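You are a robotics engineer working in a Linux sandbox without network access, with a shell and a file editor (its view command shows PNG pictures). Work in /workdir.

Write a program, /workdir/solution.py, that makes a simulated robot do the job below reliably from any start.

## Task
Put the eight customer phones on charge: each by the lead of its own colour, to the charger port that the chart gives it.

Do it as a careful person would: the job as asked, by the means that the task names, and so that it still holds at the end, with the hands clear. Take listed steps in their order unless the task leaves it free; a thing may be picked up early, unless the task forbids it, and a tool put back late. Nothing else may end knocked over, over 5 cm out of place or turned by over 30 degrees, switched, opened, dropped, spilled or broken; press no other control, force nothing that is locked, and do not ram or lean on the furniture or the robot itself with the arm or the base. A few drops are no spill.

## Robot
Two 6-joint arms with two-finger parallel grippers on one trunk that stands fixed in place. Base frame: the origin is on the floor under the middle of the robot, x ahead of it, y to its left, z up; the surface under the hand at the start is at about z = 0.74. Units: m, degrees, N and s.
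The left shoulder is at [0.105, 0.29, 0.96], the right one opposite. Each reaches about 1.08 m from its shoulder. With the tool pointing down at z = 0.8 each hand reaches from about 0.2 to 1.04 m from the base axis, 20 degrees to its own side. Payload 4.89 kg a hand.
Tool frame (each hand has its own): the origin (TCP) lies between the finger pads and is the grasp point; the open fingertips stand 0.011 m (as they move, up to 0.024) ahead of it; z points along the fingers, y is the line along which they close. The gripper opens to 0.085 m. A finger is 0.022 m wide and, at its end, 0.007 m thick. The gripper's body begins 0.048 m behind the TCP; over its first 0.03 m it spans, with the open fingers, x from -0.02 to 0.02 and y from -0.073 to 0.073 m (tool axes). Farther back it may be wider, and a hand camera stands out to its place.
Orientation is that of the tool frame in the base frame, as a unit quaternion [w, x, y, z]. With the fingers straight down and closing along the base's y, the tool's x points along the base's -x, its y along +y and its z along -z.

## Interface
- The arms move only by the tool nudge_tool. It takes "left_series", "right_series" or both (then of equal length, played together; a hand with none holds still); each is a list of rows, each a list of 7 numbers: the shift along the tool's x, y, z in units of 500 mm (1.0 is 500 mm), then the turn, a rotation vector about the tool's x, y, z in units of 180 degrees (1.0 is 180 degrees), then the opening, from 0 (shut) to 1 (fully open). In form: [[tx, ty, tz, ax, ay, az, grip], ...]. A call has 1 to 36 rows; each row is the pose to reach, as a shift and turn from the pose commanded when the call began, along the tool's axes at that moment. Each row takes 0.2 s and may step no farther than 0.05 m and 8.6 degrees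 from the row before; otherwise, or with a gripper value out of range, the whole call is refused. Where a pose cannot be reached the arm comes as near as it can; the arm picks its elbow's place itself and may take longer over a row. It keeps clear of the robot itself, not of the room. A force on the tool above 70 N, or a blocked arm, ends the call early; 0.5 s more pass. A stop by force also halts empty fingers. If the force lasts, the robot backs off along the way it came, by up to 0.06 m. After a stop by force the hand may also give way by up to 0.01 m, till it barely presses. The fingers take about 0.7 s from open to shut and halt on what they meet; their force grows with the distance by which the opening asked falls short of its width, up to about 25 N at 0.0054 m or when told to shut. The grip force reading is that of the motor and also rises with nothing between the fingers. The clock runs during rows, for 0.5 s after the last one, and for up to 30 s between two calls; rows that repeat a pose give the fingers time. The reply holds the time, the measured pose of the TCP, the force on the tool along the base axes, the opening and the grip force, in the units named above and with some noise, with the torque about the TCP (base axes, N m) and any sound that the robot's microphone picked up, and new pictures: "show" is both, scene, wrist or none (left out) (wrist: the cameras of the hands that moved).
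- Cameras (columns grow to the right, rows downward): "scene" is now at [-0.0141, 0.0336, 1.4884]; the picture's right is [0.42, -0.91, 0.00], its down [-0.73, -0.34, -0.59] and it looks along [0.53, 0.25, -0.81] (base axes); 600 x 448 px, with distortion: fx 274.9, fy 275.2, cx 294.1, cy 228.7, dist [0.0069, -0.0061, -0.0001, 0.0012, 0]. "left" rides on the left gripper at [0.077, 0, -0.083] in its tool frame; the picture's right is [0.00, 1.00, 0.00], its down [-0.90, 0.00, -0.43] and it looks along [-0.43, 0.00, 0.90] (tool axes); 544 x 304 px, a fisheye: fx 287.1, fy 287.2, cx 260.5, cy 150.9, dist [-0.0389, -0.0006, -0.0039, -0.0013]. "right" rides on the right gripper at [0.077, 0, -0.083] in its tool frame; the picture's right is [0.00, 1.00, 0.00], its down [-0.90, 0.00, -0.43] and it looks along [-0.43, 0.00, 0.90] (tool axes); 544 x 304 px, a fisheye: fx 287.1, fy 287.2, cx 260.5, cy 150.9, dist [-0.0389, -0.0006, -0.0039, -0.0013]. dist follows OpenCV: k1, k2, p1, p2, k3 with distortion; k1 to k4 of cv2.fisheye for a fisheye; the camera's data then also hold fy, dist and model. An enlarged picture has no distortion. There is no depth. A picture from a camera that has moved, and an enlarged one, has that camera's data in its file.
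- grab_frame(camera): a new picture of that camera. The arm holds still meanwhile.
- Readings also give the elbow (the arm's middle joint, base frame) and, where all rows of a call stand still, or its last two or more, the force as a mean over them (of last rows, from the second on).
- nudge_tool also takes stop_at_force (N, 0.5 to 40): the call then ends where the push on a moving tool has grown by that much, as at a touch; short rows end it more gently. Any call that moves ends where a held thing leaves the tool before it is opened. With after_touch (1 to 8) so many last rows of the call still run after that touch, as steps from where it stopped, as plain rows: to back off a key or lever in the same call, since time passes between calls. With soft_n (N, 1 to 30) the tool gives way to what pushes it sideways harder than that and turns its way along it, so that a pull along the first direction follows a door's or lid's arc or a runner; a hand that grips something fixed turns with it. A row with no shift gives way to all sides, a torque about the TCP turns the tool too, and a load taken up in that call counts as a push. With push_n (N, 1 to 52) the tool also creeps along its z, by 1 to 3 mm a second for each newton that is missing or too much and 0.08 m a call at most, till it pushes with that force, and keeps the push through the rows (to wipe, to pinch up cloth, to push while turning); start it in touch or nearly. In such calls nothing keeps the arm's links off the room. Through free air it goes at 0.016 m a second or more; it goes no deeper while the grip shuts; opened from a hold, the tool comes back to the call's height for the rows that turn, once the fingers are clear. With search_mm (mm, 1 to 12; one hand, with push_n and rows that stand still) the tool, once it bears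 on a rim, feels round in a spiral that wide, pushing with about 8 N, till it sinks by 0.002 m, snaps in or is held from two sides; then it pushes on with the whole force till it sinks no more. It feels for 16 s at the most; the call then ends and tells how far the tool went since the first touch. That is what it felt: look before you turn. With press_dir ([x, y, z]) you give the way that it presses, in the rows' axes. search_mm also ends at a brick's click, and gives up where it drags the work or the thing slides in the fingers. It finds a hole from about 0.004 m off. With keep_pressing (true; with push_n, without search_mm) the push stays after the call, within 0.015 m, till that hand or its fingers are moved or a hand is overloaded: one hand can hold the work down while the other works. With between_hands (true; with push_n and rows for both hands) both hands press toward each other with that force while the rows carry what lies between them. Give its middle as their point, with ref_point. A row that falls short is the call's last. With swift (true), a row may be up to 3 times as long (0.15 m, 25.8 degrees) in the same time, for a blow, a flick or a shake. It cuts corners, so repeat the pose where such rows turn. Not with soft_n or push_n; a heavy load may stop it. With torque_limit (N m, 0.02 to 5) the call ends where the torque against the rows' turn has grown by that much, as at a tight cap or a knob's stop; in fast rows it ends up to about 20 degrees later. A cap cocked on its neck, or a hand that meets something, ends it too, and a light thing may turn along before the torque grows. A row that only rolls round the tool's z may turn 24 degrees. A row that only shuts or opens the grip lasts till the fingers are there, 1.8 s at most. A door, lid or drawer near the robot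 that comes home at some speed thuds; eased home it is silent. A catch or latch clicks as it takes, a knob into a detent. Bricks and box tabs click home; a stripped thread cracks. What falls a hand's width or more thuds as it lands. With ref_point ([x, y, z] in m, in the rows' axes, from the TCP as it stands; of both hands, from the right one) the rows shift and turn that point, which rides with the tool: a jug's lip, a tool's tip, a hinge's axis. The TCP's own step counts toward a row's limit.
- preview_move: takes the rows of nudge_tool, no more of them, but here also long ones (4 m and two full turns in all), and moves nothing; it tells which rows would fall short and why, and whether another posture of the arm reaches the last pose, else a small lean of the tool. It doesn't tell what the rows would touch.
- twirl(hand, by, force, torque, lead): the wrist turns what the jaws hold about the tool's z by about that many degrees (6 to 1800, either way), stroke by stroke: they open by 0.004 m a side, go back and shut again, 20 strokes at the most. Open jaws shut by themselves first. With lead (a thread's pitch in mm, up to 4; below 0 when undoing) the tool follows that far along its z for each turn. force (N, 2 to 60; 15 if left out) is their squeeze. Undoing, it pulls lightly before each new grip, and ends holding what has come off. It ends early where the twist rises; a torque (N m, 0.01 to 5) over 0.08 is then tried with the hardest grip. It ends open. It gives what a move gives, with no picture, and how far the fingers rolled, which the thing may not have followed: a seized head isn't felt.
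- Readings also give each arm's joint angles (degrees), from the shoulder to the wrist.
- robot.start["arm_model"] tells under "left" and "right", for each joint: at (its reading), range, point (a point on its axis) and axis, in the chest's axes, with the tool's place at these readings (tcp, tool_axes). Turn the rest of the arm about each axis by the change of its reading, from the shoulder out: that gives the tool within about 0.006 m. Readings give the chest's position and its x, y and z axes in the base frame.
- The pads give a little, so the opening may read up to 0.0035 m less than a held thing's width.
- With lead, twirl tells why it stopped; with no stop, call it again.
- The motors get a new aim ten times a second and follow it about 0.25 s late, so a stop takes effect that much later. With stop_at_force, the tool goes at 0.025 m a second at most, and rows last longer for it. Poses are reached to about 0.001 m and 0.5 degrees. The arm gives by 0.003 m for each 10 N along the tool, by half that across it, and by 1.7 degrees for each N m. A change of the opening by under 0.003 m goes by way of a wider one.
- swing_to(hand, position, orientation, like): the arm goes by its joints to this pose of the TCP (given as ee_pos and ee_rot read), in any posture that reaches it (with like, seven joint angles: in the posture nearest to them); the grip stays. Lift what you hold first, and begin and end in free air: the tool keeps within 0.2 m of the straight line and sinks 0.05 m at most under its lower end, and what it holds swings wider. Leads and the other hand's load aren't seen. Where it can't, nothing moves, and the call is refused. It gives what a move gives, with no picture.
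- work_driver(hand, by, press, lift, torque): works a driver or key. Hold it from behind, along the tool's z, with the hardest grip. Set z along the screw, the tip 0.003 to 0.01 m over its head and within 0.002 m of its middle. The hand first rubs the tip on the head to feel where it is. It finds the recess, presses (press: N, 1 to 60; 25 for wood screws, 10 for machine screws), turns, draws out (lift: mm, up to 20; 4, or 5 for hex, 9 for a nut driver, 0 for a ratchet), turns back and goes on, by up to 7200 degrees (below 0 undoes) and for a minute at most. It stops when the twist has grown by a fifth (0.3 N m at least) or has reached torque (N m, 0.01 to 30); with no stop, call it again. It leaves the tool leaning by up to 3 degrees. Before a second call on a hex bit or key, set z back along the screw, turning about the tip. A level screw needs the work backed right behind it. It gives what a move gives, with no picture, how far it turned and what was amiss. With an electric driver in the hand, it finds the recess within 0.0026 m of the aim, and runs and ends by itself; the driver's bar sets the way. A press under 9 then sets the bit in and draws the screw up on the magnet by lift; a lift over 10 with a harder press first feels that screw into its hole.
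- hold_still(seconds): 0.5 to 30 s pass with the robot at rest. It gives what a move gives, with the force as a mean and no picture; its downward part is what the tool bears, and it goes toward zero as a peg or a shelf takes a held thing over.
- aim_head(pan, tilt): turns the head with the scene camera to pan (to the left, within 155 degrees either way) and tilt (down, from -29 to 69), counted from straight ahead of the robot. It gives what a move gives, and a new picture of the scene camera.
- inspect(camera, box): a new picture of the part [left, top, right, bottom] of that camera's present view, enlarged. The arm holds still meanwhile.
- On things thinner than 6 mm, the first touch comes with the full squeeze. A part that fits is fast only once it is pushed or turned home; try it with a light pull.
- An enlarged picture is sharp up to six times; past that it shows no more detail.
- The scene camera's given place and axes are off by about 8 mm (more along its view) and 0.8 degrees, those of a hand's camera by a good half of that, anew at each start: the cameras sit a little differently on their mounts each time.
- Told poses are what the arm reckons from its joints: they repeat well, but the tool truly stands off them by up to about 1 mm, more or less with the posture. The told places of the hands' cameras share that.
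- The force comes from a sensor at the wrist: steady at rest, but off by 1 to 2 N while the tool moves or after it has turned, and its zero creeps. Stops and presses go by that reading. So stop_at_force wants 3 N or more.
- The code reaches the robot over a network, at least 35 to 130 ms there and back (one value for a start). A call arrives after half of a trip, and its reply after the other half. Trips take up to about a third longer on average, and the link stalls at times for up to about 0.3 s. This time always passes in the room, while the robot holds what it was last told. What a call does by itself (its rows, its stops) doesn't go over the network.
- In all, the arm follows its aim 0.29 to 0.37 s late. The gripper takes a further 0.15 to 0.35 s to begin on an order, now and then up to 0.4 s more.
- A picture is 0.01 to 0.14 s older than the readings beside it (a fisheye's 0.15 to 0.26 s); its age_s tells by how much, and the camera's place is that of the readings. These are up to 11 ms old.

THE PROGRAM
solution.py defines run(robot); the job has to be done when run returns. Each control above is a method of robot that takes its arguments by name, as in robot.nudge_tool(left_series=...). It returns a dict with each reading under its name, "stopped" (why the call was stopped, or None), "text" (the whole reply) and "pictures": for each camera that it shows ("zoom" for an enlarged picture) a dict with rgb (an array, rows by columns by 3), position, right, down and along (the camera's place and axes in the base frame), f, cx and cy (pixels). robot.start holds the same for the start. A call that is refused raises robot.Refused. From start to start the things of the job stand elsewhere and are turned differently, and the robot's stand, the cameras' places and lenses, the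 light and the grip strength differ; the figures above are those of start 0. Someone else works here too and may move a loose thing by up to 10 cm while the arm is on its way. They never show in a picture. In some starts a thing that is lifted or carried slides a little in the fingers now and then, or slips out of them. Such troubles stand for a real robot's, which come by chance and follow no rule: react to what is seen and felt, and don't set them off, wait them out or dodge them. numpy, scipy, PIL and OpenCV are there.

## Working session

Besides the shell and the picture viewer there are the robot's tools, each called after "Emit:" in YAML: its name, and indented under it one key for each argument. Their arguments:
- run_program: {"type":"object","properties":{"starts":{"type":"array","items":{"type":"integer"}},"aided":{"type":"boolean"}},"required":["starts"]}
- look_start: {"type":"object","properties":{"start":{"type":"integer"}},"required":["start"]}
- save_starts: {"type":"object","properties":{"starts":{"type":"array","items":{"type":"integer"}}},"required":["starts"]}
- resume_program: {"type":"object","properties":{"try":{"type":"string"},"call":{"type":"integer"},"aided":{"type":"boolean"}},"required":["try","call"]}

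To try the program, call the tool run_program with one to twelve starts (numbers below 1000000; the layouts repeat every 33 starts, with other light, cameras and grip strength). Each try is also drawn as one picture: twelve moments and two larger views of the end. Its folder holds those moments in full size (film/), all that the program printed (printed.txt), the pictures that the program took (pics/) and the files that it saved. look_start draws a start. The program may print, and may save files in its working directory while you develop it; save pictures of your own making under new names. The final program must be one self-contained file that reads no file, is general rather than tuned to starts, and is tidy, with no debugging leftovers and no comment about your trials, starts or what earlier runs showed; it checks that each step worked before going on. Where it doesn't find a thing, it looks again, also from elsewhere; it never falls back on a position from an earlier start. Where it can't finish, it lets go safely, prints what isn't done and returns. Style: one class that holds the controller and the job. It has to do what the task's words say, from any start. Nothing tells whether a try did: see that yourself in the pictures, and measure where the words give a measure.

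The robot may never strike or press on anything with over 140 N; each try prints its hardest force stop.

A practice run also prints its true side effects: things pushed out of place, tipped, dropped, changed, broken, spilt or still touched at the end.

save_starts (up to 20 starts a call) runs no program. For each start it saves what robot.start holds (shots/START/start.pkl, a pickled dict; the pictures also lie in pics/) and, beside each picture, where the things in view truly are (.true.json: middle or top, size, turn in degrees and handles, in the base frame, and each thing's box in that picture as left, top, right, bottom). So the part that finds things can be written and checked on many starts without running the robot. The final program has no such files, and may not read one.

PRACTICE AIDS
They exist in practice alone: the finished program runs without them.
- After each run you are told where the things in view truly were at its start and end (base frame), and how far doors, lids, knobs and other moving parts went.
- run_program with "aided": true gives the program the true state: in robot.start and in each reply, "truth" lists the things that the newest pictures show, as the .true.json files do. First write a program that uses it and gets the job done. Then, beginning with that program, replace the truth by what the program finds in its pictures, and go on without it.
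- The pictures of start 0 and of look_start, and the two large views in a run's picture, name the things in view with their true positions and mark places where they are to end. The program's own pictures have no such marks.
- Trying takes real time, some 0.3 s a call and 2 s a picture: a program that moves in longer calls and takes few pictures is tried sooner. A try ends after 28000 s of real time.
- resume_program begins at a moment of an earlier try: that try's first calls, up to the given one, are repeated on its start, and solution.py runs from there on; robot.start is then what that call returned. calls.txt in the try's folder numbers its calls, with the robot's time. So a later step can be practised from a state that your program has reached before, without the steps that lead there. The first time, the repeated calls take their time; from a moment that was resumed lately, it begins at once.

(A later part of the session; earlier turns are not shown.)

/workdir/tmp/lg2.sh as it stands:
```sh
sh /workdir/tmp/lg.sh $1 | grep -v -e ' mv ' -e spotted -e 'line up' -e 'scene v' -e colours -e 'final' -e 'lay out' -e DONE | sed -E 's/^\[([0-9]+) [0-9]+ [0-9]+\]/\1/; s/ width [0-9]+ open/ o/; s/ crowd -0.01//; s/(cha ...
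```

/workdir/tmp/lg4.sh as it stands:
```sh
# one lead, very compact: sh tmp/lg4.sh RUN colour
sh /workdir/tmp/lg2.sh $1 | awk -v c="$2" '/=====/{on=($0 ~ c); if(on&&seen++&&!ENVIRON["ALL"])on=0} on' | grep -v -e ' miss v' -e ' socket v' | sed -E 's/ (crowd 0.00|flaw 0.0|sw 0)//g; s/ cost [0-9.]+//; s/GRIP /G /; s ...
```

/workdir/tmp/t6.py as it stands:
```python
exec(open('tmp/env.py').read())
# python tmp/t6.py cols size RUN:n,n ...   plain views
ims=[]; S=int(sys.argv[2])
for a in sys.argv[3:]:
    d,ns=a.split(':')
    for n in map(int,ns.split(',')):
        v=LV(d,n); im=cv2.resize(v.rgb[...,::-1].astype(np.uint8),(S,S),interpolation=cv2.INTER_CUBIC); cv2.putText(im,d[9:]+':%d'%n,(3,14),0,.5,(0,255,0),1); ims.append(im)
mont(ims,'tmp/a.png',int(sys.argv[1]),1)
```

Emit:
run_program:
  starts: [132,137,148,154,156,157,160,162,163,164,138,140]

```text
start 132: the program ran to its end; ended at 893 s after 527 calls; force stops 0; side effects: none; picture: runs/015_start132/film.png
truly, at the start (base frame, m): red lead middle [0.725, 0.514, 0.743]; red charger plug middle [0.746, 0.416, 0.745], turned 23.0 degrees; red phone plug middle [0.781, 0.431, 0.744], turned 79.0 degrees; blue lead middle [0.771, 0.449, 0.745]; blue charger plug middle [0.736, 0.357, 0.744], turned -10.0 degrees; blue phone plug middle [0.774, 0.35, 0.744], turned 58.0 degrees; yellow lead middle [0.659, 0.485, 0.743]; yellow charger plug middle [0.588, 0.413, 0.744], turned -34.0 degrees; yellow phone plug middle [0.619, 0.391, 0.745], turned -33.0 degrees; green lead middle [0.327, 0.477, 0.742]; green charger plug middle [0.364, 0.383, 0.744], turned 33.0 degrees; green phone plug middle [0.396, 0.404, 0.744], turned 126.0 degrees; white lead middle [0.385, -0.079, 0.742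]; white charger plug middle [0.36, 0.018, 0.744], turned 3.0 degrees; white phone plug middle [0.398, 0.02, 0.744], turned 85.0 degrees; orange lead middle [0.51, -0.063, 0.742]
truly, at the end (base frame, m): red lead middle [0.609, 0.321, 0.858]; red charger plug middle [0.528, 0.28, 0.814], turned 90.0 degrees; red phone plug middle [0.638, 0.323, 0.893], turned -90.0 degrees; blue lead middle [0.563, 0.291, 0.872]; blue charger plug middle [0.528, 0.309, 0.814], turned -89.0 degrees; blue phone plug middle [0.638, 0.289, 0.898], turned 93.0 degrees; yellow lead middle [0.603, 0.199, 0.889]; yellow charger plug middle [0.528, 0.219, 0.814], turned -92.0 degrees; yellow phone plug middle [0.638, 0.255, 0.873], turned -124.0 degrees; green lead middle [0.561, 0.268, 0.867]; green charger plug middle [0.528, 0.25, 0.814], turned -89.0 degrees; green phone plug middle [0.638, 0.222, 0.893], turned 91.0 degrees; white lead middle [0.574, 0.148, 0.871]; white charger plug middle [0.528, 0.129, 0.814], turned 91.0 degrees; white phone plug middle [0.637, 0.188, 0.897], turned -93.0 degrees; orange lead middle [0.605, 0.201, 0.886]
The red lead: the arm did not arrive (stopped in row 1 (left hand): the held thing left the tool; the commanded pose is now the measured one).
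The red lead: the arm did not arrive (stopped in row 15 (left hand): the held thing left the tool; the commanded pose is now the measured one).
The red lead: it has shifted in the fingers.
The blue lead: it has shifted in the fingers.
The yellow lead was not found where it can be gripped.
The yellow lead: the arm did not arrive (stopped in row 11 (left hand): the held thing left the tool; the commanded pose is now the measured one).
All eight phones are on charge.
END seated 16 pics 155 real 1302 lay:reph T:the_arm_did_not lay:reph T:the_arm_did_not T:it_has_shifted_in lay:reph lay:blph T:it_has_shifted_in lay:blph CABLE:yech CABLE:yech CABLE:yech T:the_arm_did_not |893|

start 137: the program ran to its end; ended at 832 s after 443 calls; force stops 0; side effects: none; picture: runs/015_start137/film.png
truly, at the start (base frame, m): red lead middle [0.737, 0.624, 0.744]; red charger plug middle [0.748, 0.522, 0.744], turned 16.0 degrees; red phone plug middle [0.783, 0.536, 0.744], turned 22.0 degrees; blue lead middle [0.688, 0.626, 0.742]; blue charger plug middle [0.647, 0.534, 0.744], turned -14.0 degrees; blue phone plug middle [0.683, 0.525, 0.744], turned 66.0 degrees; yellow lead middle [0.591, 0.589, 0.742]; yellow charger plug middle [0.568, 0.491, 0.744], turned -2.0 degrees; yellow phone plug middle [0.606, 0.488, 0.745], turned -44.0 degrees; green lead middle [0.373, 0.574, 0.742]; green charger plug middle [0.397, 0.475, 0.744], turned 25.0 degrees; green phone plug middle [0.432, 0.492, 0.744], turned 118.0 degrees; white lead middle [0.483, 0.07, 0.742]; white charger plug middle [0.443, 0.162, 0.744], turned 12.0 degrees; white phone plug middle [0.48, 0.17, 0.744], turned 94.0 degrees; orange lead middle [0.585, -0.024, 0.742]
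truly, at the end (base frame, m): red lead middle [0.594, 0.431, 0.866]; red charger plug middle [0.528, 0.38, 0.814], turned -89.0 degrees; red phone plug middle [0.638, 0.423, 0.893], turned 93.0 degrees; blue lead middle [0.582, 0.367, 0.871]; blue charger plug middle [0.528, 0.409, 0.814], turned -90.0 degrees; blue phone plug middle [0.638, 0.39, 0.897], turned -92.0 degrees; yellow lead middle [0.572, 0.349, 0.866]; yellow charger plug middle [0.529, 0.32, 0.814], turned -90.0 degrees; yellow phone plug middle [0.638, 0.355, 0.874], turned 76.0 degrees; green lead middle [0.6, 0.302, 0.881]; green charger plug middle [0.528, 0.349, 0.814], turned -90.0 degrees; green phone plug middle [0.638, 0.321, 0.893], turned -90.0 degrees; white lead middle [0.571, 0.244, 0.872]; white charger plug middle [0.528, 0.229, 0.814], turned 89.0 degrees; white phone plug middle [0.635, 0.287, 0.898], turned -91.0 degrees; orange lead middle [0.569, 0.287, 0.883]
The white lead: it slipped out of the fingers.
All eight phones are on charge.
END seated 16 pics 121 real 1212 MISS:blph T:it_slipped_out_of lay:puph |831|

start 148: the program ran to its end; ended at 829 s after 459 calls; force stops 0; side effects: none; picture: runs/015_start148/film.png
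truly, at the start (base frame, m): red lead middle [0.799, 0.424, 0.744]; blue lead middle [0.797, 0.542, 0.742]; blue charger plug middle [0.751, 0.452, 0.744], turned -16.0 degrees; blue phone plug middle [0.787, 0.442, 0.744], turned 68.0 degrees; yellow lead middle [0.702, 0.563, 0.742]; yellow charger plug middle [0.657, 0.472, 0.744], turned -16.0 degrees; yellow phone plug middle [0.693, 0.461, 0.745], turned -58.0 degrees; green lead middle [0.554, 0.437, 0.742]; green charger plug middle [0.503, 0.349, 0.744], turned -19.0 degrees; green phone plug middle [0.539, 0.337, 0.744], turned 74.0 degrees; white lead middle [0.57, -0.084, 0.742]; white charger plug middle [0.57, 0.017, 0.744], turned -11.0 degrees; white phone plug middle [0.607, 0.009, 0.744], turned 71.0 degrees; orange lead middle [0.678, -0.023, 0.742]; orange charger plug middle [0.653, 0.075, 0.744], turned 3.0 degrees; orange phone plug middle [0.69, 0.078, 0.745], turned -15.0 degrees
truly, at the end (base frame, m): red lead middle [0.681, 0.378, 0.866]; red charger plug middle [0.628, 0.329, 0.814], turned -90.0 degrees; red phone plug middle [0.738, 0.373, 0.893], turned 91.0 degrees; blue lead middle [0.658, 0.347, 0.889]; blue charger plug middle [0.629, 0.359, 0.814], turned -90.0 degrees; blue phone plug middle [0.738, 0.339, 0.897], turned 94.0 degrees; yellow lead middle [0.695, 0.311, 0.86]; yellow charger plug middle [0.628, 0.27, 0.814], turned -90.0 degrees; yellow phone plug middle [0.738, 0.305, 0.873], turned 102.0 degrees; green lead middle [0.694, 0.284, 0.866]; green charger plug middle [0.628, 0.299, 0.813], turned -88.0 degrees; green phone plug middle [0.738, 0.271, 0.893], turned 91.0 degrees; white lead middle [0.676, 0.195, 0.869]; white charger plug middle [0.628, 0.179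, 0.814], turned 90.0 degrees; white phone plug middle [0.738, 0.237, 0.897], turned -93.0 degrees; orange lead middle [0.661, 0.228, 0.877]
All eight phones are on charge.
END seated 16 pics 125 real 1127 lay:reph lay:reph lay:reph lay:reph lay:reph |829|

start 154: the program ran to its end; ended at 915 s after 480 calls; force stops 0; side effects: none; picture: runs/015_start154/film.png
truly, at the start (base frame, m): red lead middle [0.807, 0.41, 0.746]; red charger plug middle [0.841, 0.318, 0.744], turned 29.0 degrees; red phone plug middle [0.874, 0.336, 0.744], turned -168.0 degrees; blue lead middle [0.851, 0.475, 0.742]; blue charger plug middle [0.785, 0.398, 0.744], turned -30.0 degrees; blue phone plug middle [0.819, 0.379, 0.744], turned 63.0 degrees; yellow lead middle [0.626, 0.48, 0.742]; yellow charger plug middle [0.607, 0.38, 0.744], turned 0.0 degrees; yellow phone plug middle [0.645, 0.379, 0.745], turned -43.0 degrees; green lead middle [0.553, 0.441, 0.742]; green charger plug middle [0.501, 0.355, 0.744], turned -20.0 degrees; green phone plug middle [0.537, 0.342, 0.744], turned 73.0 degrees; white lead middle [0.59, -0.14, 0.743]; white charger plug middle [0.559, -0.044, 0.744], turned 7.0 degrees; white phone plug middle [0.597, -0.04, 0.745], turned -83.0 degrees; orange lead middle [0.596, -0.019, 0.742]
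truly, at the end (base frame, m): red lead middle [0.701, 0.328, 0.878]; red charger plug middle [0.628, 0.28, 0.814], turned -91.0 degrees; red phone plug middle [0.738, 0.323, 0.893], turned 89.0 degrees; blue lead middle [0.681, 0.291, 0.877]; blue charger plug middle [0.627, 0.31, 0.814], turned -91.0 degrees; blue phone plug middle [0.738, 0.289, 0.898], turned 89.0 degrees; yellow lead middle [0.66, 0.264, 0.88]; yellow charger plug middle [0.629, 0.218, 0.814], turned -90.0 degrees; yellow phone plug middle [0.738, 0.255, 0.873], turned 43.0 degrees; green lead middle [0.648, 0.24, 0.893]; green charger plug middle [0.628, 0.249, 0.814], turned -90.0 degrees; green phone plug middle [0.739, 0.221, 0.893], turned 89.0 degrees; white lead middle [0.691, 0.196, 0.889]; white charger plug middle [0.628, 0.129, 0.814], turned 90.0 degrees; white phone plug middle [0.738, 0.187, 0.897], turned 86.0 degrees; orange lead middle [0.671, 0.158, 0.863]
The pink lead: the arm did not arrive (stopped in row 1 (left hand): the held thing left the tool; the commanded pose is now the measured one).
All eight phones are on charge.
END seated 16 pics 121 real 1228 lay:reph lay:reph lay:blph lay:blph lay:whph T:the_arm_did_not |914|

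start 156: the program ran to its end; ended at 865 s after 468 calls; force stops 0; side effects: none; picture: runs/015_start156/film.png
truly, at the start (base frame, m): red lead middle [0.839, 0.372, 0.748]; red phone plug middle [0.878, 0.282, 0.744], turned 56.0 degrees; blue lead middle [0.856, 0.446, 0.742]; blue charger plug middle [0.822, 0.351, 0.744], turned -9.0 degrees; blue phone plug middle [0.859, 0.345, 0.744], turned 28.0 degrees; yellow lead middle [0.668, 0.529, 0.742]; yellow charger plug middle [0.64, 0.432, 0.744], turned -3.0 degrees; yellow phone plug middle [0.677, 0.429, 0.745], turned -135.0 degrees; green lead middle [0.51, 0.368, 0.742]; green charger plug middle [0.53, 0.269, 0.744], turned 23.0 degrees; green phone plug middle [0.565, 0.284, 0.744], turned 116.0 degrees; white lead middle [0.618, -0.027, 0.742]; white charger plug middle [0.553, 0.05, 0.744], turned 29.0 degrees; white phone plug middle [0.586, 0.069, 0.744], turned 111.0 degrees; orange lead middle [0.702, -0.061, 0.742]; orange charger plug middle [0.648, 0.024, 0.744], turned 21.0 degrees
truly, at the end (base frame, m): red lead middle [0.698, 0.323, 0.878]; red charger plug middle [0.628, 0.279, 0.814], turned -90.0 degrees; red phone plug middle [0.738, 0.323, 0.893], turned 93.0 degrees; blue lead middle [0.73, 0.31, 0.9]; blue charger plug middle [0.628, 0.309, 0.814], turned -91.0 degrees; blue phone plug middle [0.738, 0.288, 0.897], turned -90.0 degrees; yellow lead middle [0.673, 0.261, 0.853]; yellow charger plug middle [0.629, 0.219, 0.814], turned -91.0 degrees; yellow phone plug middle [0.738, 0.255, 0.873], turned 109.0 degrees; green lead middle [0.66, 0.226, 0.864]; green charger plug middle [0.628, 0.249, 0.814], turned -88.0 degrees; green phone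 plug middle [0.739, 0.221, 0.893], turned 92.0 degrees; white lead middle [0.675, 0.152, 0.861]; white charger plug middle [0.628, 0.129, 0.814], turned 89.0 degrees; white phone plug middle [0.737, 0.187, 0.897], turned -93.0 degrees; orange lead middle [0.713, 0.171, 0.859]
All eight phones are on charge.
END seated 16 pics 121 real 1244 lay:reph lay:blph MISS:yech lay:grph lay:grph lay:grph lay:grph lay:grph |865|

start 157: the program ran to its end; ended at 1102 s after 703 calls; force stops 0; side effects: none; picture: runs/015_start157/film.png
truly, at the start (base frame, m): red lead middle [0.792, 0.503, 0.743]; red charger plug middle [0.725, 0.422, 0.745], turned -30.0 degrees; red phone plug middle [0.788, 0.4, 0.744], turned 10.0 degrees; blue lead middle [0.735, 0.439, 0.742]; blue charger plug middle [0.717, 0.337, 0.744], turned 1.0 degrees; blue phone plug middle [0.758, 0.343, 0.744], turned 131.0 degrees; yellow lead middle [0.407, 0.436, 0.744]; yellow charger plug middle [0.455, 0.348, 0.744], turned 37.0 degrees; yellow phone plug middle [0.485, 0.369, 0.745], turned -141.0 degrees; green lead middle [0.379, 0.446, 0.744]; green charger plug middle [0.339, 0.354, 0.745], turned -8.0 degrees; green phone plug middle [0.377, 0.344, 0.745], turned -102.0 degrees; white lead middle [0.333, 0.005, 0.742]; white charger plug middle [0.357, 0.103, 0.744], turned -24.0 degrees; white phone plug middle [0.392, 0.087, 0.744], turned 57.0 degrees; orange lead middle [0.676, -0.046, 0.76]
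truly, at the end (base frame, m): red lead middle [0.583, 0.322, 0.856]; red charger plug middle [0.528, 0.279, 0.814], turned -90.0 degrees; red phone plug middle [0.638, 0.323, 0.893], turned 91.0 degrees; blue lead middle [0.618, 0.285, 0.869]; blue charger plug middle [0.528, 0.309, 0.813], turned 90.0 degrees; blue phone plug middle [0.638, 0.289, 0.897], turned -87.0 degrees; yellow lead middle [0.562, 0.274, 0.869]; yellow charger plug middle [0.528, 0.219, 0.813], turned -90.0 degrees; yellow phone plug middle [0.638, 0.255, 0.873], turned -113.0 degrees; green lead middle [0.52, 0.302, 0.849]; green charger plug middle [0.485, 0.315, 0.76], turned 121.0 degrees; green phone plug middle [0.485, 0.3, 0.758], turned 36.0 degrees; white lead middle [0.579, 0.15, 0.874]; white charger plug middle [0.528, 0.129, 0.814], turned 90.0 degrees; white phone plug middle [0.638, 0.187, 0.897], turned -92.0 degrees; orange lead middle [0.587, 0.143, 0.864]
The blue lead: the fingers did not close on it.
The blue lead: the fingers did not close on it.
The blue lead: the fingers did not close on it.
The blue lead: the fingers did not close on it.
The blue lead: it slipped out of the fingers.
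The blue lead: the fingers did not close on it.
The blue lead: the fingers did not close on it.
The blue lead: the fingers did not close on it.
The blue lead: the fingers did not close on it.
The blue lead: the fingers did not close on it.
The green lead was not found where it can be gripped.
The pink lead: the arm did not arrive (stopped in row 16 (left hand): the held thing left the tool; the commanded pose is now the measured one).
The green lead was not found where it can be gripped.
The green lead was not found where it can be gripped.
The green lead was not found where it can be gripped.
Not done: the green lead to the charger, the green lead to the phone
END seated 14 pics 257 real 1523 T:the_fingers_did_not T:the_fingers_did_not T:the_fingers_did_not T:the_fingers_did_not T:it_slipped_out_of T:the_fingers_did_not T:the_fingers_did_not T:the_fingers_did_not T:the_fingers_did_not T:the_fingers_did_not lay:blph lay:blph CABLE:grch CABLE:grch CABLE:grch CABLE:grch T:the_arm_did_not UNPLUG:pich CABLE:grch CABLE:grch CABLE:grch CABLE:grch CABLE:grch CABLE:grch CABLE:grch CABLE:grch CABLE:grch |1102|

start 160: the program ran to its end; ended at 1094 s after 585 calls; force stops 0; side effects: none; picture: runs/015_start160/film.png
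truly, at the start (base frame, m): red lead middle [0.877, 0.494, 0.742]; red charger plug middle [0.868, 0.394, 0.744], turned 6.0 degrees; red phone plug middle [0.906, 0.398, 0.744], turned 98.0 degrees; blue lead middle [0.839, 0.388, 0.745]; yellow lead middle [0.749, 0.492, 0.742]; yellow charger plug middle [0.732, 0.392, 0.744], turned 1.0 degrees; yellow phone plug middle [0.77, 0.392, 0.745], turned -41.0 degrees; green lead middle [0.544, 0.461, 0.742]; green charger plug middle [0.496, 0.372, 0.744], turned -18.0 degrees; green phone plug middle [0.532, 0.361, 0.744], turned 76.0 degrees; white lead middle [0.519, 0.011, 0.742]; white charger plug middle [0.454, 0.088, 0.744], turned 30.0 degrees; white phone plug middle [0.487, 0.106, 0.744], turned 112.0 degrees; orange lead middle [0.696, -0.125, 0.742]; orange charger plug middle [0.664, -0.029, 0.744], turned 8.0 degrees; orange phone plug middle [0.701, -0.023, 0.745], turned -11.0 degrees
truly, at the end (base frame, m): red lead middle [0.681, 0.292, 0.858]; red charger plug middle [0.628, 0.28, 0.814], turned -91.0 degrees; red phone plug middle [0.738, 0.323, 0.893], turned -89.0 degrees; blue lead middle [0.716, 0.307, 0.897]; blue charger plug middle [0.628, 0.309, 0.813], turned -89.0 degrees; blue phone plug middle [0.738, 0.289, 0.897], turned 93.0 degrees; yellow lead middle [0.675, 0.271, 0.874]; yellow charger plug middle [0.628, 0.219, 0.814], turned -89.0 degrees; yellow phone plug middle [0.738, 0.255, 0.873], turned 43.0 degrees; green lead middle [0.65, 0.242, 0.886]; green charger plug middle [0.628, 0.249, 0.814], turned -92.0 degrees; green phone plug middle [0.738, 0.222, 0.893], turned 87.0 degrees; white lead middle [0.676, 0.15, 0.866]; white charger plug middle [0.628, 0.129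, 0.814], turned 91.0 degrees; white phone plug middle [0.738, 0.187, 0.897], turned -92.0 degrees; orange lead middle [0.7, 0.2, 0.883]
The purple lead: the fingers did not close on it.
The purple lead: it slipped out of the fingers.
The purple lead: it slipped out of the fingers.
All eight phones are on charge.
END seated 16 pics 151 real 1620 lay:reph UNPLUG:rech T:the_fingers_did_not T:it_slipped_out_of T:it_slipped_out_of lay:puph MISS:piph MISS:piph |1094|

start 162: the program ran to its end; ended at 851 s after 491 calls; force stops 0; side effects: none; picture: runs/015_start162/film.png
truly, at the start (base frame, m): red lead middle [0.752, 0.443, 0.742]; red charger plug middle [0.725, 0.345, 0.744], turned -4.0 degrees; red phone plug middle [0.763, 0.343, 0.744], turned 87.0 degrees; blue lead middle [0.646, 0.531, 0.742]; blue charger plug middle [0.621, 0.433, 0.744], turned -1.0 degrees; blue phone plug middle [0.659, 0.433, 0.744], turned 90.0 degrees; yellow lead middle [0.566, 0.53, 0.744]; yellow charger plug middle [0.552, 0.43, 0.744], turned 3.0 degrees; yellow phone plug middle [0.59, 0.431, 0.745], turned -15.0 degrees; green lead middle [0.515, 0.534, 0.742]; green charger plug middle [0.455, 0.453, 0.744], turned -25.0 degrees; green phone plug middle [0.49, 0.437, 0.744], turned 71.0 degrees; white lead middle [0.533, -0.113, 0.743]; white charger plug middle [0.48, -0.027, 0.745], turned 20.0 degrees; white phone plug middle [0.516, -0.014, 0.744], turned 137.0 degrees; orange lead middle [0.478, -0.013, 0.742]
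truly, at the end (base frame, m): red lead middle [0.598, 0.331, 0.879]; red charger plug middle [0.528, 0.279, 0.814], turned -91.0 degrees; red phone plug middle [0.638, 0.326, 0.894], turned -90.0 degrees; blue lead middle [0.626, 0.312, 0.915]; blue charger plug middle [0.528, 0.309, 0.814], turned -89.0 degrees; blue phone plug middle [0.638, 0.287, 0.897], turned -91.0 degrees; yellow lead middle [0.614, 0.211, 0.892]; yellow charger plug middle [0.528, 0.219, 0.814], turned -90.0 degrees; yellow phone plug middle [0.638, 0.255, 0.873], turned -17.0 degrees; green lead middle [0.605, 0.278, 0.913]; green charger plug middle [0.528, 0.249, 0.814], turned -89.0 degrees; green phone plug middle [0.638, 0.221, 0.893], turned -90.0 degrees; white lead middle [0.575, 0.146, 0.874]; white charger plug middle [0.529, 0.129, 0.814], turned 89.0 degrees; white phone plug middle [0.637, 0.185, 0.897], turned -93.0 degrees; orange lead middle [0.603, 0.207, 0.892]
The red lead: the arm did not arrive (stopped in row 1 (left hand): the held thing left the tool; the commanded pose is now the measured one).
The red lead: its plug did not go into the socket.
The purple lead: it has shifted in the fingers.
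All eight phones are on charge.
END seated 16 pics 134 real 1344 lay:reph T:the_arm_did_not MISS:reph T:its_plug_did_not lay:reph MISS:puph MISS:puph T:it_has_shifted_in lay:puph |851|

start 163: the program ran to its end; ended at 1059 s after 584 calls; force stops 0; side effects: none; picture: runs/015_start163/film.png
truly, at the start (base frame, m): red lead middle [0.758, 0.432, 0.745]; red charger plug middle [0.795, 0.337, 0.744], turned 37.0 degrees; blue lead middle [0.75, 0.545, 0.742]; blue charger plug middle [0.701, 0.457, 0.744], turned -18.0 degrees; blue phone plug middle [0.737, 0.445, 0.744], turned 55.0 degrees; yellow lead middle [0.501, 0.531, 0.742]; yellow charger plug middle [0.498, 0.43, 0.744], turned 10.0 degrees; yellow phone plug middle [0.536, 0.435, 0.745], turned -167.0 degrees; green lead middle [0.493, 0.44, 0.746]; green charger plug middle [0.423, 0.367, 0.744], turned -27.0 degrees; green phone plug middle [0.457, 0.351, 0.744], turned 99.0 degrees; white lead middle [0.499, 0.013, 0.742]; white charger plug middle [0.445, 0.099, 0.744], turned 21.0 degrees; white phone plug middle [0.48, 0.112, 0.744], turned 103.0 degrees; orange lead middle [0.605, -0.041, 0.742]; orange charger plug middle [0.592, 0.059, 0.744], turned -3.0 degrees
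truly, at the end (base frame, m): red lead middle [0.676, 0.315, 0.881]; red charger plug middle [0.579, 0.33, 0.814], turned -90.0 degrees; red phone plug middle [0.689, 0.373, 0.893], turned -89.0 degrees; blue lead middle [0.65, 0.377, 0.874]; blue charger plug middle [0.578, 0.359, 0.813], turned -91.0 degrees; blue phone plug middle [0.687, 0.339, 0.899], turned 93.0 degrees; yellow lead middle [0.626, 0.322, 0.874]; yellow charger plug middle [0.579, 0.269, 0.814], turned -90.0 degrees; yellow phone plug middle [0.687, 0.305, 0.873], turned 89.0 degrees; green lead middle [0.612, 0.301, 0.888]; green charger plug middle [0.578, 0.299, 0.814], turned -89.0 degrees; green phone plug middle [0.688, 0.271, 0.893], turned 90.0 degrees; white lead middle [0.624, 0.198, 0.865]; white charger plug middle [0.579, 0.178, 0.814], turned 90.0 degrees; white phone plug middle [0.688, 0.237, 0.897], turned -93.0 degrees; orange lead middle [0.645, 0.254, 0.92]
The red lead: it slipped out of the fingers.
The purple lead: it slipped out of the fingers.
The purple lead: it slipped out of the fingers.
The purple lead: it slipped out of the fingers.
The purple lead: the fingers did not close on it.
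The purple lead: it slipped out of the fingers.
All eight phones are on charge.
END seated 16 pics 156 real 1498 MISS:reph T:it_slipped_out_of UNPLUG:blch lay:grph T:it_slipped_out_of T:it_slipped_out_of T:it_slipped_out_of T:the_fingers_did_not T:it_slipped_out_of lay:puph |1059|

start 164: the program ran to its end; ended at 754 s after 427 calls; force stops 0; side effects: none; picture: runs/015_start164/film.png
truly, at the start (base frame, m): red lead middle [0.852, 0.5, 0.742]; red charger plug middle [0.795, 0.417, 0.744], turned -23.0 degrees; red phone plug middle [0.83, 0.402, 0.744], turned 73.0 degrees; blue lead middle [0.764, 0.584, 0.743]; blue charger plug middle [0.759, 0.483, 0.744], turned 5.0 degrees; blue phone plug middle [0.796, 0.488, 0.744], turned 156.0 degrees; yellow lead middle [0.723, 0.594, 0.743]; yellow charger plug middle [0.663, 0.524, 0.744], turned -23.0 degrees; yellow phone plug middle [0.684, 0.493, 0.745], turned 164.0 degrees; green lead middle [0.438, 0.594, 0.742]; green charger plug middle [0.417, 0.496, 0.744], turned -1.0 degrees; green phone plug middle [0.455, 0.495, 0.744], turned 92.0 degrees; white lead middle [0.462, 0.033, 0.742]; white charger plug middle [0.482, 0.131, 0.744], turned -22.0 degrees; white phone plug middle [0.517, 0.117, 0.744], turned 59.0 degrees; orange lead middle [0.636, -0.022, 0.744]
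truly, at the end (base frame, m): red lead middle [0.652, 0.422, 0.85]; red charger plug middle [0.578, 0.38, 0.814], turned -91.0 degrees; red phone plug middle [0.688, 0.423, 0.893], turned 90.0 degrees; blue lead middle [0.655, 0.427, 0.881]; blue charger plug middle [0.578, 0.409, 0.813], turned -90.0 degrees; blue phone plug middle [0.688, 0.389, 0.897], turned -87.0 degrees; yellow lead middle [0.632, 0.323, 0.868]; yellow charger plug middle [0.578, 0.319, 0.814], turned 91.0 degrees; yellow phone plug middle [0.688, 0.355, 0.873], turned -102.0 degrees; green lead middle [0.609, 0.329, 0.884]; green charger plug middle [0.578, 0.349, 0.814], turned -91.0 degrees; green phone plug middle [0.688, 0.321, 0.893], turned 91.0 degrees; white lead middle [0.66, 0.248, 0.866]; white charger plug middle [0.578, 0.229, 0.813], turned 88.0 degrees; white phone plug middle [0.688, 0.287, 0.897], turned -91.0 degrees; orange lead middle [0.66, 0.306, 0.898]
All eight phones are on charge.
END seated 16 pics 114 real 1107 lay:yeph lay:yeph lay:yeph |754|

start 138: the program ran to its end; ended at 975 s after 549 calls; force stops 0; side effects: none; picture: runs/015_start138/film.png
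truly, at the start (base frame, m): red lead middle [0.84, 0.556, 0.743]; red charger plug middle [0.869, 0.464, 0.745], turned 31.0 degrees; red phone plug middle [0.905, 0.475, 0.744], turned 131.0 degrees; blue lead middle [0.863, 0.453, 0.742]; blue charger plug middle [0.851, 0.352, 0.744], turned 4.0 degrees; blue phone plug middle [0.889, 0.355, 0.744], turned 90.0 degrees; yellow lead middle [0.752, 0.52, 0.742]; yellow charger plug middle [0.757, 0.419, 0.744], turned 14.0 degrees; yellow phone plug middle [0.794, 0.427, 0.745], turned -29.0 degrees; green lead middle [0.484, 0.493, 0.742]; green charger plug middle [0.5, 0.393, 0.744], turned 20.0 degrees; green phone plug middle [0.535, 0.407, 0.744], turned 113.0 degrees; white lead middle [0.56, -0.016, 0.742]; white charger plug middle [0.497, 0.063, 0.744], turned 28.0 degrees; white phone plug middle [0.53, 0.08, 0.744], turned 110.0 degrees; orange lead middle [0.672, -0.077, 0.742]
truly, at the end (base frame, m): red lead middle [0.723, 0.329, 0.884]; red charger plug middle [0.628, 0.33, 0.814], turned -90.0 degrees; red phone plug middle [0.738, 0.373, 0.893], turned 90.0 degrees; blue lead middle [0.674, 0.355, 0.871]; blue charger plug middle [0.628, 0.359, 0.814], turned -89.0 degrees; blue phone plug middle [0.738, 0.339, 0.897], turned -90.0 degrees; yellow lead middle [0.668, 0.311, 0.863]; yellow charger plug middle [0.628, 0.269, 0.814], turned -89.0 degrees; yellow phone plug middle [0.739, 0.306, 0.873], turned -19.0 degrees; green lead middle [0.686, 0.318, 0.897]; green charger plug middle [0.628, 0.299, 0.813], turned -90.0 degrees; green phone plug middle [0.739, 0.272, 0.893], turned -88.0 degrees; white lead middle [0.67, 0.197, 0.863]; white charger plug middle [0.628, 0.179, 0.814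], turned 90.0 degrees; white phone plug middle [0.737, 0.237, 0.897], turned -92.0 degrees; orange lead middle [0.681, 0.186, 0.871]
The pink lead: it has shifted in the fingers.
All eight phones are on charge.
END seated 16 pics 143 real 1420 lay:grph lay:grph lay:orph lay:puph lay:puph lay:puph lay:puph lay:piph lay:piph lay:piph T:it_has_shifted_in lay:piph |975|

start 140: the program ran to its end; ended at 824 s after 452 calls; force stops 0; side effects: none; picture: runs/015_start140/film.png
truly, at the start (base frame, m): red lead middle [0.898, 0.594, 0.742]; red charger plug middle [0.895, 0.493, 0.744], turned 9.0 degrees; red phone plug middle [0.932, 0.499, 0.744], turned 101.0 degrees; blue lead middle [0.837, 0.483, 0.742]; yellow lead middle [0.758, 0.61, 0.742]; yellow charger plug middle [0.702, 0.526, 0.744], turned -23.0 degrees; yellow phone plug middle [0.737, 0.51, 0.745], turned -65.0 degrees; green lead middle [0.575, 0.535, 0.742]; green charger plug middle [0.553, 0.436, 0.744], turned -1.0 degrees; green phone plug middle [0.591, 0.435, 0.744], turned 92.0 degrees; white lead middle [0.572, 0.116, 0.742]; white charger plug middle [0.549, 0.214, 0.744], turned 3.0 degrees; white phone plug middle [0.587, 0.215, 0.744], turned 85.0 degrees; orange lead middle [0.722, 0.017, 0.743]; orange charger plug middle [0.709, 0.117, 0.744], turned -2.0 degrees; orange phone plug middle [0.746, 0.116, 0.745], turned -6.0 degrees
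truly, at the end (base frame, m): red lead middle [0.772, 0.372, 0.874]; red charger plug middle [0.678, 0.379, 0.814], turned -90.0 degrees; red phone plug middle [0.788, 0.423, 0.893], turned -92.0 degrees; blue lead middle [0.712, 0.388, 0.87]; blue charger plug middle [0.678, 0.409, 0.813], turned -89.0 degrees; blue phone plug middle [0.788, 0.389, 0.897], turned 92.0 degrees; yellow lead middle [0.709, 0.359, 0.863]; yellow charger plug middle [0.678, 0.319, 0.814], turned -91.0 degrees; yellow phone plug middle [0.788, 0.355, 0.873], turned 30.0 degrees; green lead middle [0.71, 0.346, 0.883]; green charger plug middle [0.678, 0.349, 0.814], turned -89.0 degrees; green phone plug middle [0.788, 0.321, 0.893], turned 92.0 degrees; white lead middle [0.733, 0.244, 0.872]; white charger plug middle [0.679, 0.229, 0.814], turned 89.0 degrees; white phone plug middle [0.787, 0.287, 0.897], turned -89.0 degrees; orange lead middle [0.736, 0.234, 0.88]
The red lead: it has shifted in the fingers.
The red lead: it has shifted in the fingers.
All eight phones are on charge.
END seated 16 pics 116 real 1185 T:it_has_shifted_in lay:reph T:it_has_shifted_in lay:reph lay:blph lay:blph |824|
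```

```bash
cd /workdir && sh tmp/lg4.sh 015_start157 blue | cut -c1-220 | head -90
```

```text
82 ===== blue
86 m29 (189 121 4.3 | -90 0 -0) .85 ; G d0 s79 x-1 flaw 4.1 k-0 sw -40
89 TROUBLE the fingers did not close on it ; sv [.2 .14] 30
97 m32 (181 120 3.9 | -98 0 -1) .88 ; G d0 s72 x-1 flaw 4.5 k-1 sw -40
100 TROUBLE the fingers did not close on it ; sv [.19 .14] 33
108 m35 (179 117 4.4 | -102 0 0) .89 ; G d0 s72 x-1 flaw 4.0 k0 sw -40
111 TROUBLE the fingers did not close on it ; sv [.19 .13] 36
119 m38 (179 116 4.6 | -99 0 1) .84 ; G d0 s72 x-1 flaw 5.0 k1 sw -50
122 TROUBLE the fingers did not close on it ; sv [.19 .13] 39
130 m41 (179 113 4.6 | -101 0 0) .89 ; G d0 s65 x-1 flaw 4.0 k0 sw -40
136 TROUBLE it slipped out of the fingers ; sv [-.1 -.25] 42 ; sv [-.08 -.24] 43 ; sv [-.22 -.27] 44 ; sv [-.19 .] 45 ; sv [ .19 -.23] 46 ; sv [.25 .] 47
154 m49 (183 105 5.6 | -101 0 3) .69
154 m49 (182 106 7.6 | -102 2 16) .45 ; G d0 s72 x-1 flaw 4.0 k3 sw -40
157 TROUBLE the fingers did not close on it ; sv [.19 .12] 50
165 m52 (181 104 4.5 | -101 0 -0) .94 ; G d0 s65 x-1 flaw 4.0 k-0 sw -40
168 TROUBLE the fingers did not close on it ; sv [.19 .12] 53
176 m55 (175 103 4.6 | -101 0 0) .90 ; G d0 s65 x-1 flaw 5.0 k0 sw -50
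179 TROUBLE the fingers did not close on it ; sv [.19 .12] 56
187 m58 (169 99 4.5 | -107 0 1) .89 ; G d0 s72 x-1 crowd .03 flaw 6.0 k1 sw -60
190 TROUBLE the fingers did not close on it ; sv [.18 .11] 59
198 m61 (169 91 4.2 | -106 0 1) .88 ; G d0 s72 x-1 crowd .02 flaw 6.3 k1 sw -60
201 TROUBLE the fingers did not close on it ; sv [.18 .11] 62 ; G None
209 m64 (237 98 3.6 | -94 1 1) .87 ; G d0 s85 x-1 flaw .1 k1
216 RELEASE (-234 -63 4.1 | -85 -0 0) ; sv [-.25 .15] 65
224 m67 (-232 -56 6.2 | -29 0 92) .89 ; G d0 s85 x-1 flaw .3 k92
230 RELEASE (-235 -206 6.7 | -83 0 92) ; sv [-.26 .] 68
238 m70 (-283 139 2.9 | 83 1 1) .94 ; G d1 s42 x1 flaw 1.5 k1
244 hv71 .93 ; T3(.2) ; sv [-.18 .04] 72
256 m74 (-194 -60 8.4 | -170 -9 95) .76 ; G d1 s50 x1 flaw .8 k95
262 hv75 .98 ; T2(.3)
```

View /workdir/runs/015_start157/film.png

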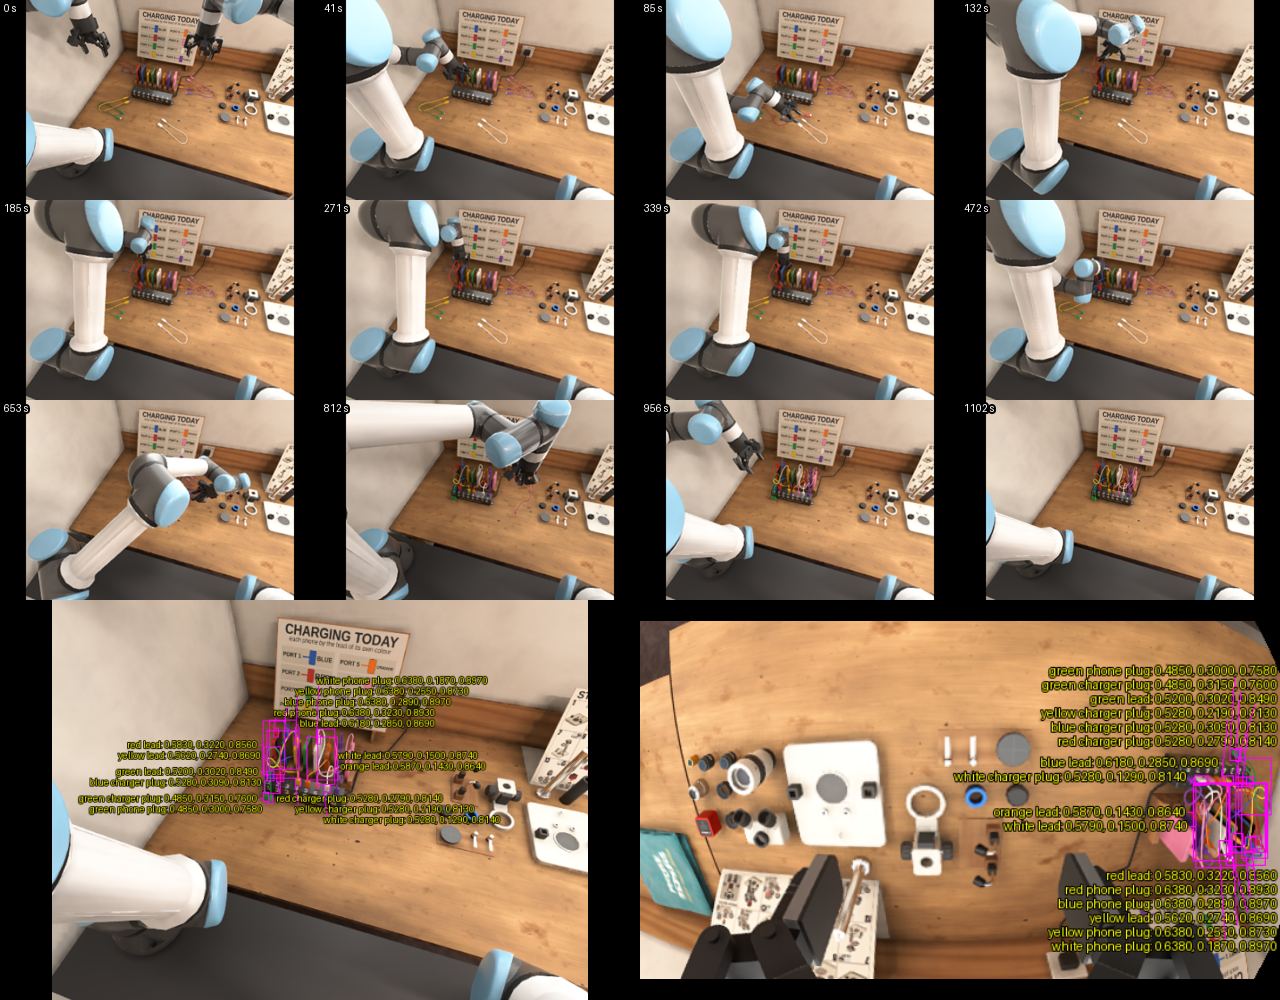

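```bash
cd /workdir && sh tmp/lg3.sh 015_start157 86 101 | cut -c1-200; ALL=1 sh tmp/lg4.sh 015_start157 yellow | cut -c1-220; cat src/d_grip.py
```

```text
86 151 measured [28, 29] (189.5 121.0 4.3 | -90 0 -0) 0.85
86 151 GRIP charger left direct 0 slope 79 side -1 width 34 open 48 crowd 0.00 flaw 4.1 skew -0 sw -40 cost 11.4
87 153 mv l 2 (192.9 138.6 41.0 | -129 -11 0) err [-0.4 1. -0.5] F [ 3. -1.5 -1. ] w 47.7 
88 154 mv l 4 (193.4 137.6 25.9 | -130 -10 -0) err [ 0.1 -0. 0.4] F [ 3.1 -0.6 -1.5] w 47.7 
89 156 mv l 1 (195.4 138.2 32.5 | -130 -10 -0) err [2.1 0.6 7. ] F [ 3.3 -0.2 12.7] w 0.0 
89 156 TROUBLE RuntimeError: the fingers did not close on it
90 158 mv l 1 (195.7 138.3 32.0 | -130 -10 -0) err [ 0.3 0.1 -0.5] F [ 3.5 -0.9 -1.8] w 42.0 
91 159 mv l 3 (197.7 142.2 74.7 | -130 -11 -0) err [-1.4 -0.3 -7.3] F [ 3.3 -1. -2.4] w 42.0 
92 162 mv l 7 (181.8 137.3 298.9 | -136 14 -3) err [-1. -0.5 0.4] F [ 2.9 -0.6 -2.5] w 85.1 
93 162 survey [0.2 0.14 0. ] 30
93 162 spotted v30 w17 0.96(181.3 121.7 5.0 | -99 0 0) 0.92(228.9 124.6 5.0 | -91 0 90)
93 162 spotted v30 w13 0.95(229.0 125.2 5.0 | -91 0 0) 0.70(178.9 123.3 5.0 | -104 0 0) 0.53(232.8 135.6 5.0 | -83 0 90)
93 162 line up blue charger (181.3 121.7 5.0 | -99 0 0)
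94 165 mv l 11 (102.4 205.6 63.1 | -131 7 4) err [ 0.9 -0.2 -0.1] F [ 2.9 -0.6 -2.2] w 58.3 
96 169 mv l 16 (197.2 146.6 74.3 | -138 -18 0) err [ 0.1 0.9 -0.2] F [ 4. -1.1 -1.8] w 48.5 
97 169 measured [31, 32] (181.9 120.6 3.9 | -98 0 -1) 0.88
97 169 GRIP charger left direct 0 slope 72 side -1 width 34 open 48 crowd 0.00 flaw 4.5 skew -1 sw -40 cost 12.1
98 171 mv l 2 (189.8 138.5 42.4 | -138 -18 0) err [-0.2 0.4 0.3] F [ 3.3 -1.9 -1.9] w 48.5 
99 172 mv l 4 (189.9 138.3 26.3 | -138 -18 0) err [-0.1 0.2 0.2] F [ 3.7 -1.4 -1.3] w 48.5 
100 175 mv l 1 (191.6 139.0 32.2 | -138 -18 0) err [1.6 0.9 6.1] F [ 4.6 -0.2 11.3] w 0.0 
100 175 TROUBLE RuntimeError: the fingers did not close on it
101 176 mv l 1 (191.6 139.1 31.9 | -138 -18 0) err [ 0. 0.1 -0.3] F [ 3.3 -1.6 -1.7] w 42.0 
268 ===== yellow
272 m78 (-66 134 4.2 | -54 0 -0) .96 ; G d1 s58 x1 flaw .3 k-0
278 hv79 .90 ; T3(.7) ; sv [-.19 -.02] 80
290 m82 (-175 -21 3.7 | -165 23 53) .95 ; G d1 s42 x1 k53
296 hv83 .88 ; T3(.6)
547 ===== yellow
601 ===== yellow
651 ===== yellow
# ---------------------------------------------------------------- grips

def finger_reach(opening):
    """How far the fingertips stand ahead of the TCP; they swing on links."""
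    return FINGER_TIP - 0.057 + np.sqrt(0.057 ** 2 - (opening / 2 - 0.007) ** 2)


def finger_corners(opening):
    reach = opening / 2 + FINGER_THICK
    return grid([-FINGER_HALF, FINGER_HALF], [-reach, reach], [FINGER_TIP])


def breadth(shape, roll):
    """How broad a plug's body is when rolled by so many degrees."""
    sin, cos = abs(np.sin(np.radians(roll))), abs(np.cos(np.radians(roll)))
    return shape.width * cos + shape.thick * sin - 2 * shape.round * np.minimum(sin, cos)


def skew_of(held):
    """The plug's roll between the pads: 0 where they pinch its narrow sides."""
    return np.degrees(np.arctan2(-held[1, 2], held[1, 1]))


def steady_skew(shape, skew):
    """The nearest roll at which the pads lie on two flats of the body rather than on corners."""
    if shape.width == shape.thick:
        return skew
    off = (skew - np.array([0, 43, -43, 90]) + 90) % 180 - 90
    return skew - min(off - np.clip(off, [-11, -7, -7, -11], [11, 7, 7, 11]), key=abs)


def squeezed(shape, held, width=None):
    """The hold, with the plug rolled onto the pair of flats that fits pads this far apart."""
    if shape.width == shape.thick:
        return held
    rests, slack = np.array([0, 48, -48, 90]), np.array([15, 5, 5, 2])
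    off = (skew_of(held) - rests + 90) % 180 - 90
    misfit = abs(breadth(shape, rests) - width) / MM if width else (0.05, 0, 0, 0)
    best = (misfit + abs(off) / 90).argmin()
    return held @ pose(rot=turned(roll=(np.clip(off, -slack, slack) - off)[best]))


def grips_of(shape, plug, swivel):
    """Ways to pinch a lying plug's body from its sides, as deeply as the desk allows.

    The slope is the tool's angle to the plug. A swivelled tool stands askew over the plug,
    which the closing fingers then turn.
    """
    roll = np.degrees(np.arctan2(plug[2, 1], plug[2, 2]))
    steady, grips = steady_skew(shape, roll), []
    for skew, slope, side in product({roll} if swivel else {roll, steady}, SLOPES, (1, -1)):
        level = plug @ pose(rot=turned(roll=-skew))
        width, depth = breadth(shape, skew), breadth(shape, skew + 90)
        rot = turned(pitch=90 + slope) @ turned(180 if side > 0 else 0)
        sin, cos = np.sin(np.radians(slope)), abs(np.cos(np.radians(slope)))
        setback = shape.setback + np.clip(slope - 90, 0, 25) / 5 * MM
        end = [-setback - FINGER_HALF * sin, 0, FINGER_HALF * cos - depth / 2 - 2 * MM]
        own = pose(end - FINGER_TIP * rot[:, 2], rot)
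        lift = max(0.6 * MM - out_of(level @ own, finger_corners(width + 0.008))[:, 2].min(), 0)
        tool, middle = level @ shifted(own, lift * UP), out_of(plug, [-shape.length / 2, 0, 0])
        grips.append(Record(
            tool=pose(middle, turned(swivel)) @ shifted(tool, -middle),
            held=np.linalg.inv(tool) @ plug, slope=slope, side=side, skew=skew, swivel=swivel,
            width=width + 0.026 * abs(np.sin(np.radians(swivel))),
            flaw=max(lift / MM - 2.6, 0) + abs(skew - steady) / 4 + abs(swivel) / 10))
    return grips


def hovering(tool):
    """The pose from which a grip is looked over and approached."""
    return shifted(tool, 0.018 * UP) @ pose([0, 0, -0.032])


def backed_off(tool):
    """The pose in which the open fingers are clear of a seated plug."""
    return tool @ pose([0, 0, -0.04])


def tightness(room):
    """The cost of a pose that eats into the safety margin."""
    return np.where(room < -2 * MM, np.inf, np.maximum(1 - room / MM, 0))


def finger_gap(views, grip):
    """The share of the fingers' way that other things cover, and the gap a side that is best."""
    bare = [((view.labels == 0) & ~view.hidden).astype(np.float32) for view in views]
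    options = []
    for gap in (7 * MM, 4 * MM, 2.2 * MM):
        across = grip.width / 2 + np.arange(1.6 * MM, gap + FINGER_THICK + MM, MM)
        spots = out_of(grip.tool, grid(np.linspace(-FINGER_HALF, FINGER_HALF, 12),
                                       [*across, *-across], FINGER_TIP - np.arange(4) * 2 * MM))
        spots = spots[spots[:, 2] < spots[:, 2].min() + 4 * MM] * [1, 1, 0] + 2 * MM * UP
        free = [sample(image, project(view, spots)) for view, image in zip(views, bare)]
        options.append((np.mean(np.max(free or [1], 0) < 0.5), gap))
    return min(options, key=lambda option: option[0] - option[1])
```

```bash
cd /workdir && python tmp/t6.py 3 500 015_start157:72,80,84,85,86,87; sh tmp/lg4.sh 015_start157 green | cut -c1-420
```

```text
304 ===== green
308 m86 (-214 168 8.2 | -97 -1 43) .00 ; G None
312 m88 (-214 166 8.8 | -99 -1 -61) .00 ; G None ; sv [-.16 .2] 89 ; sv [-.04 .1] 90 ; GRIP None ; sv [-.09 .21] 91 ; sv [-.04 .1] 92 ; GRIP None ; sv [-.22 .24] 93 ; sv [-.04 .1] 94 ; GRIP None ;
338 FAILED green
```

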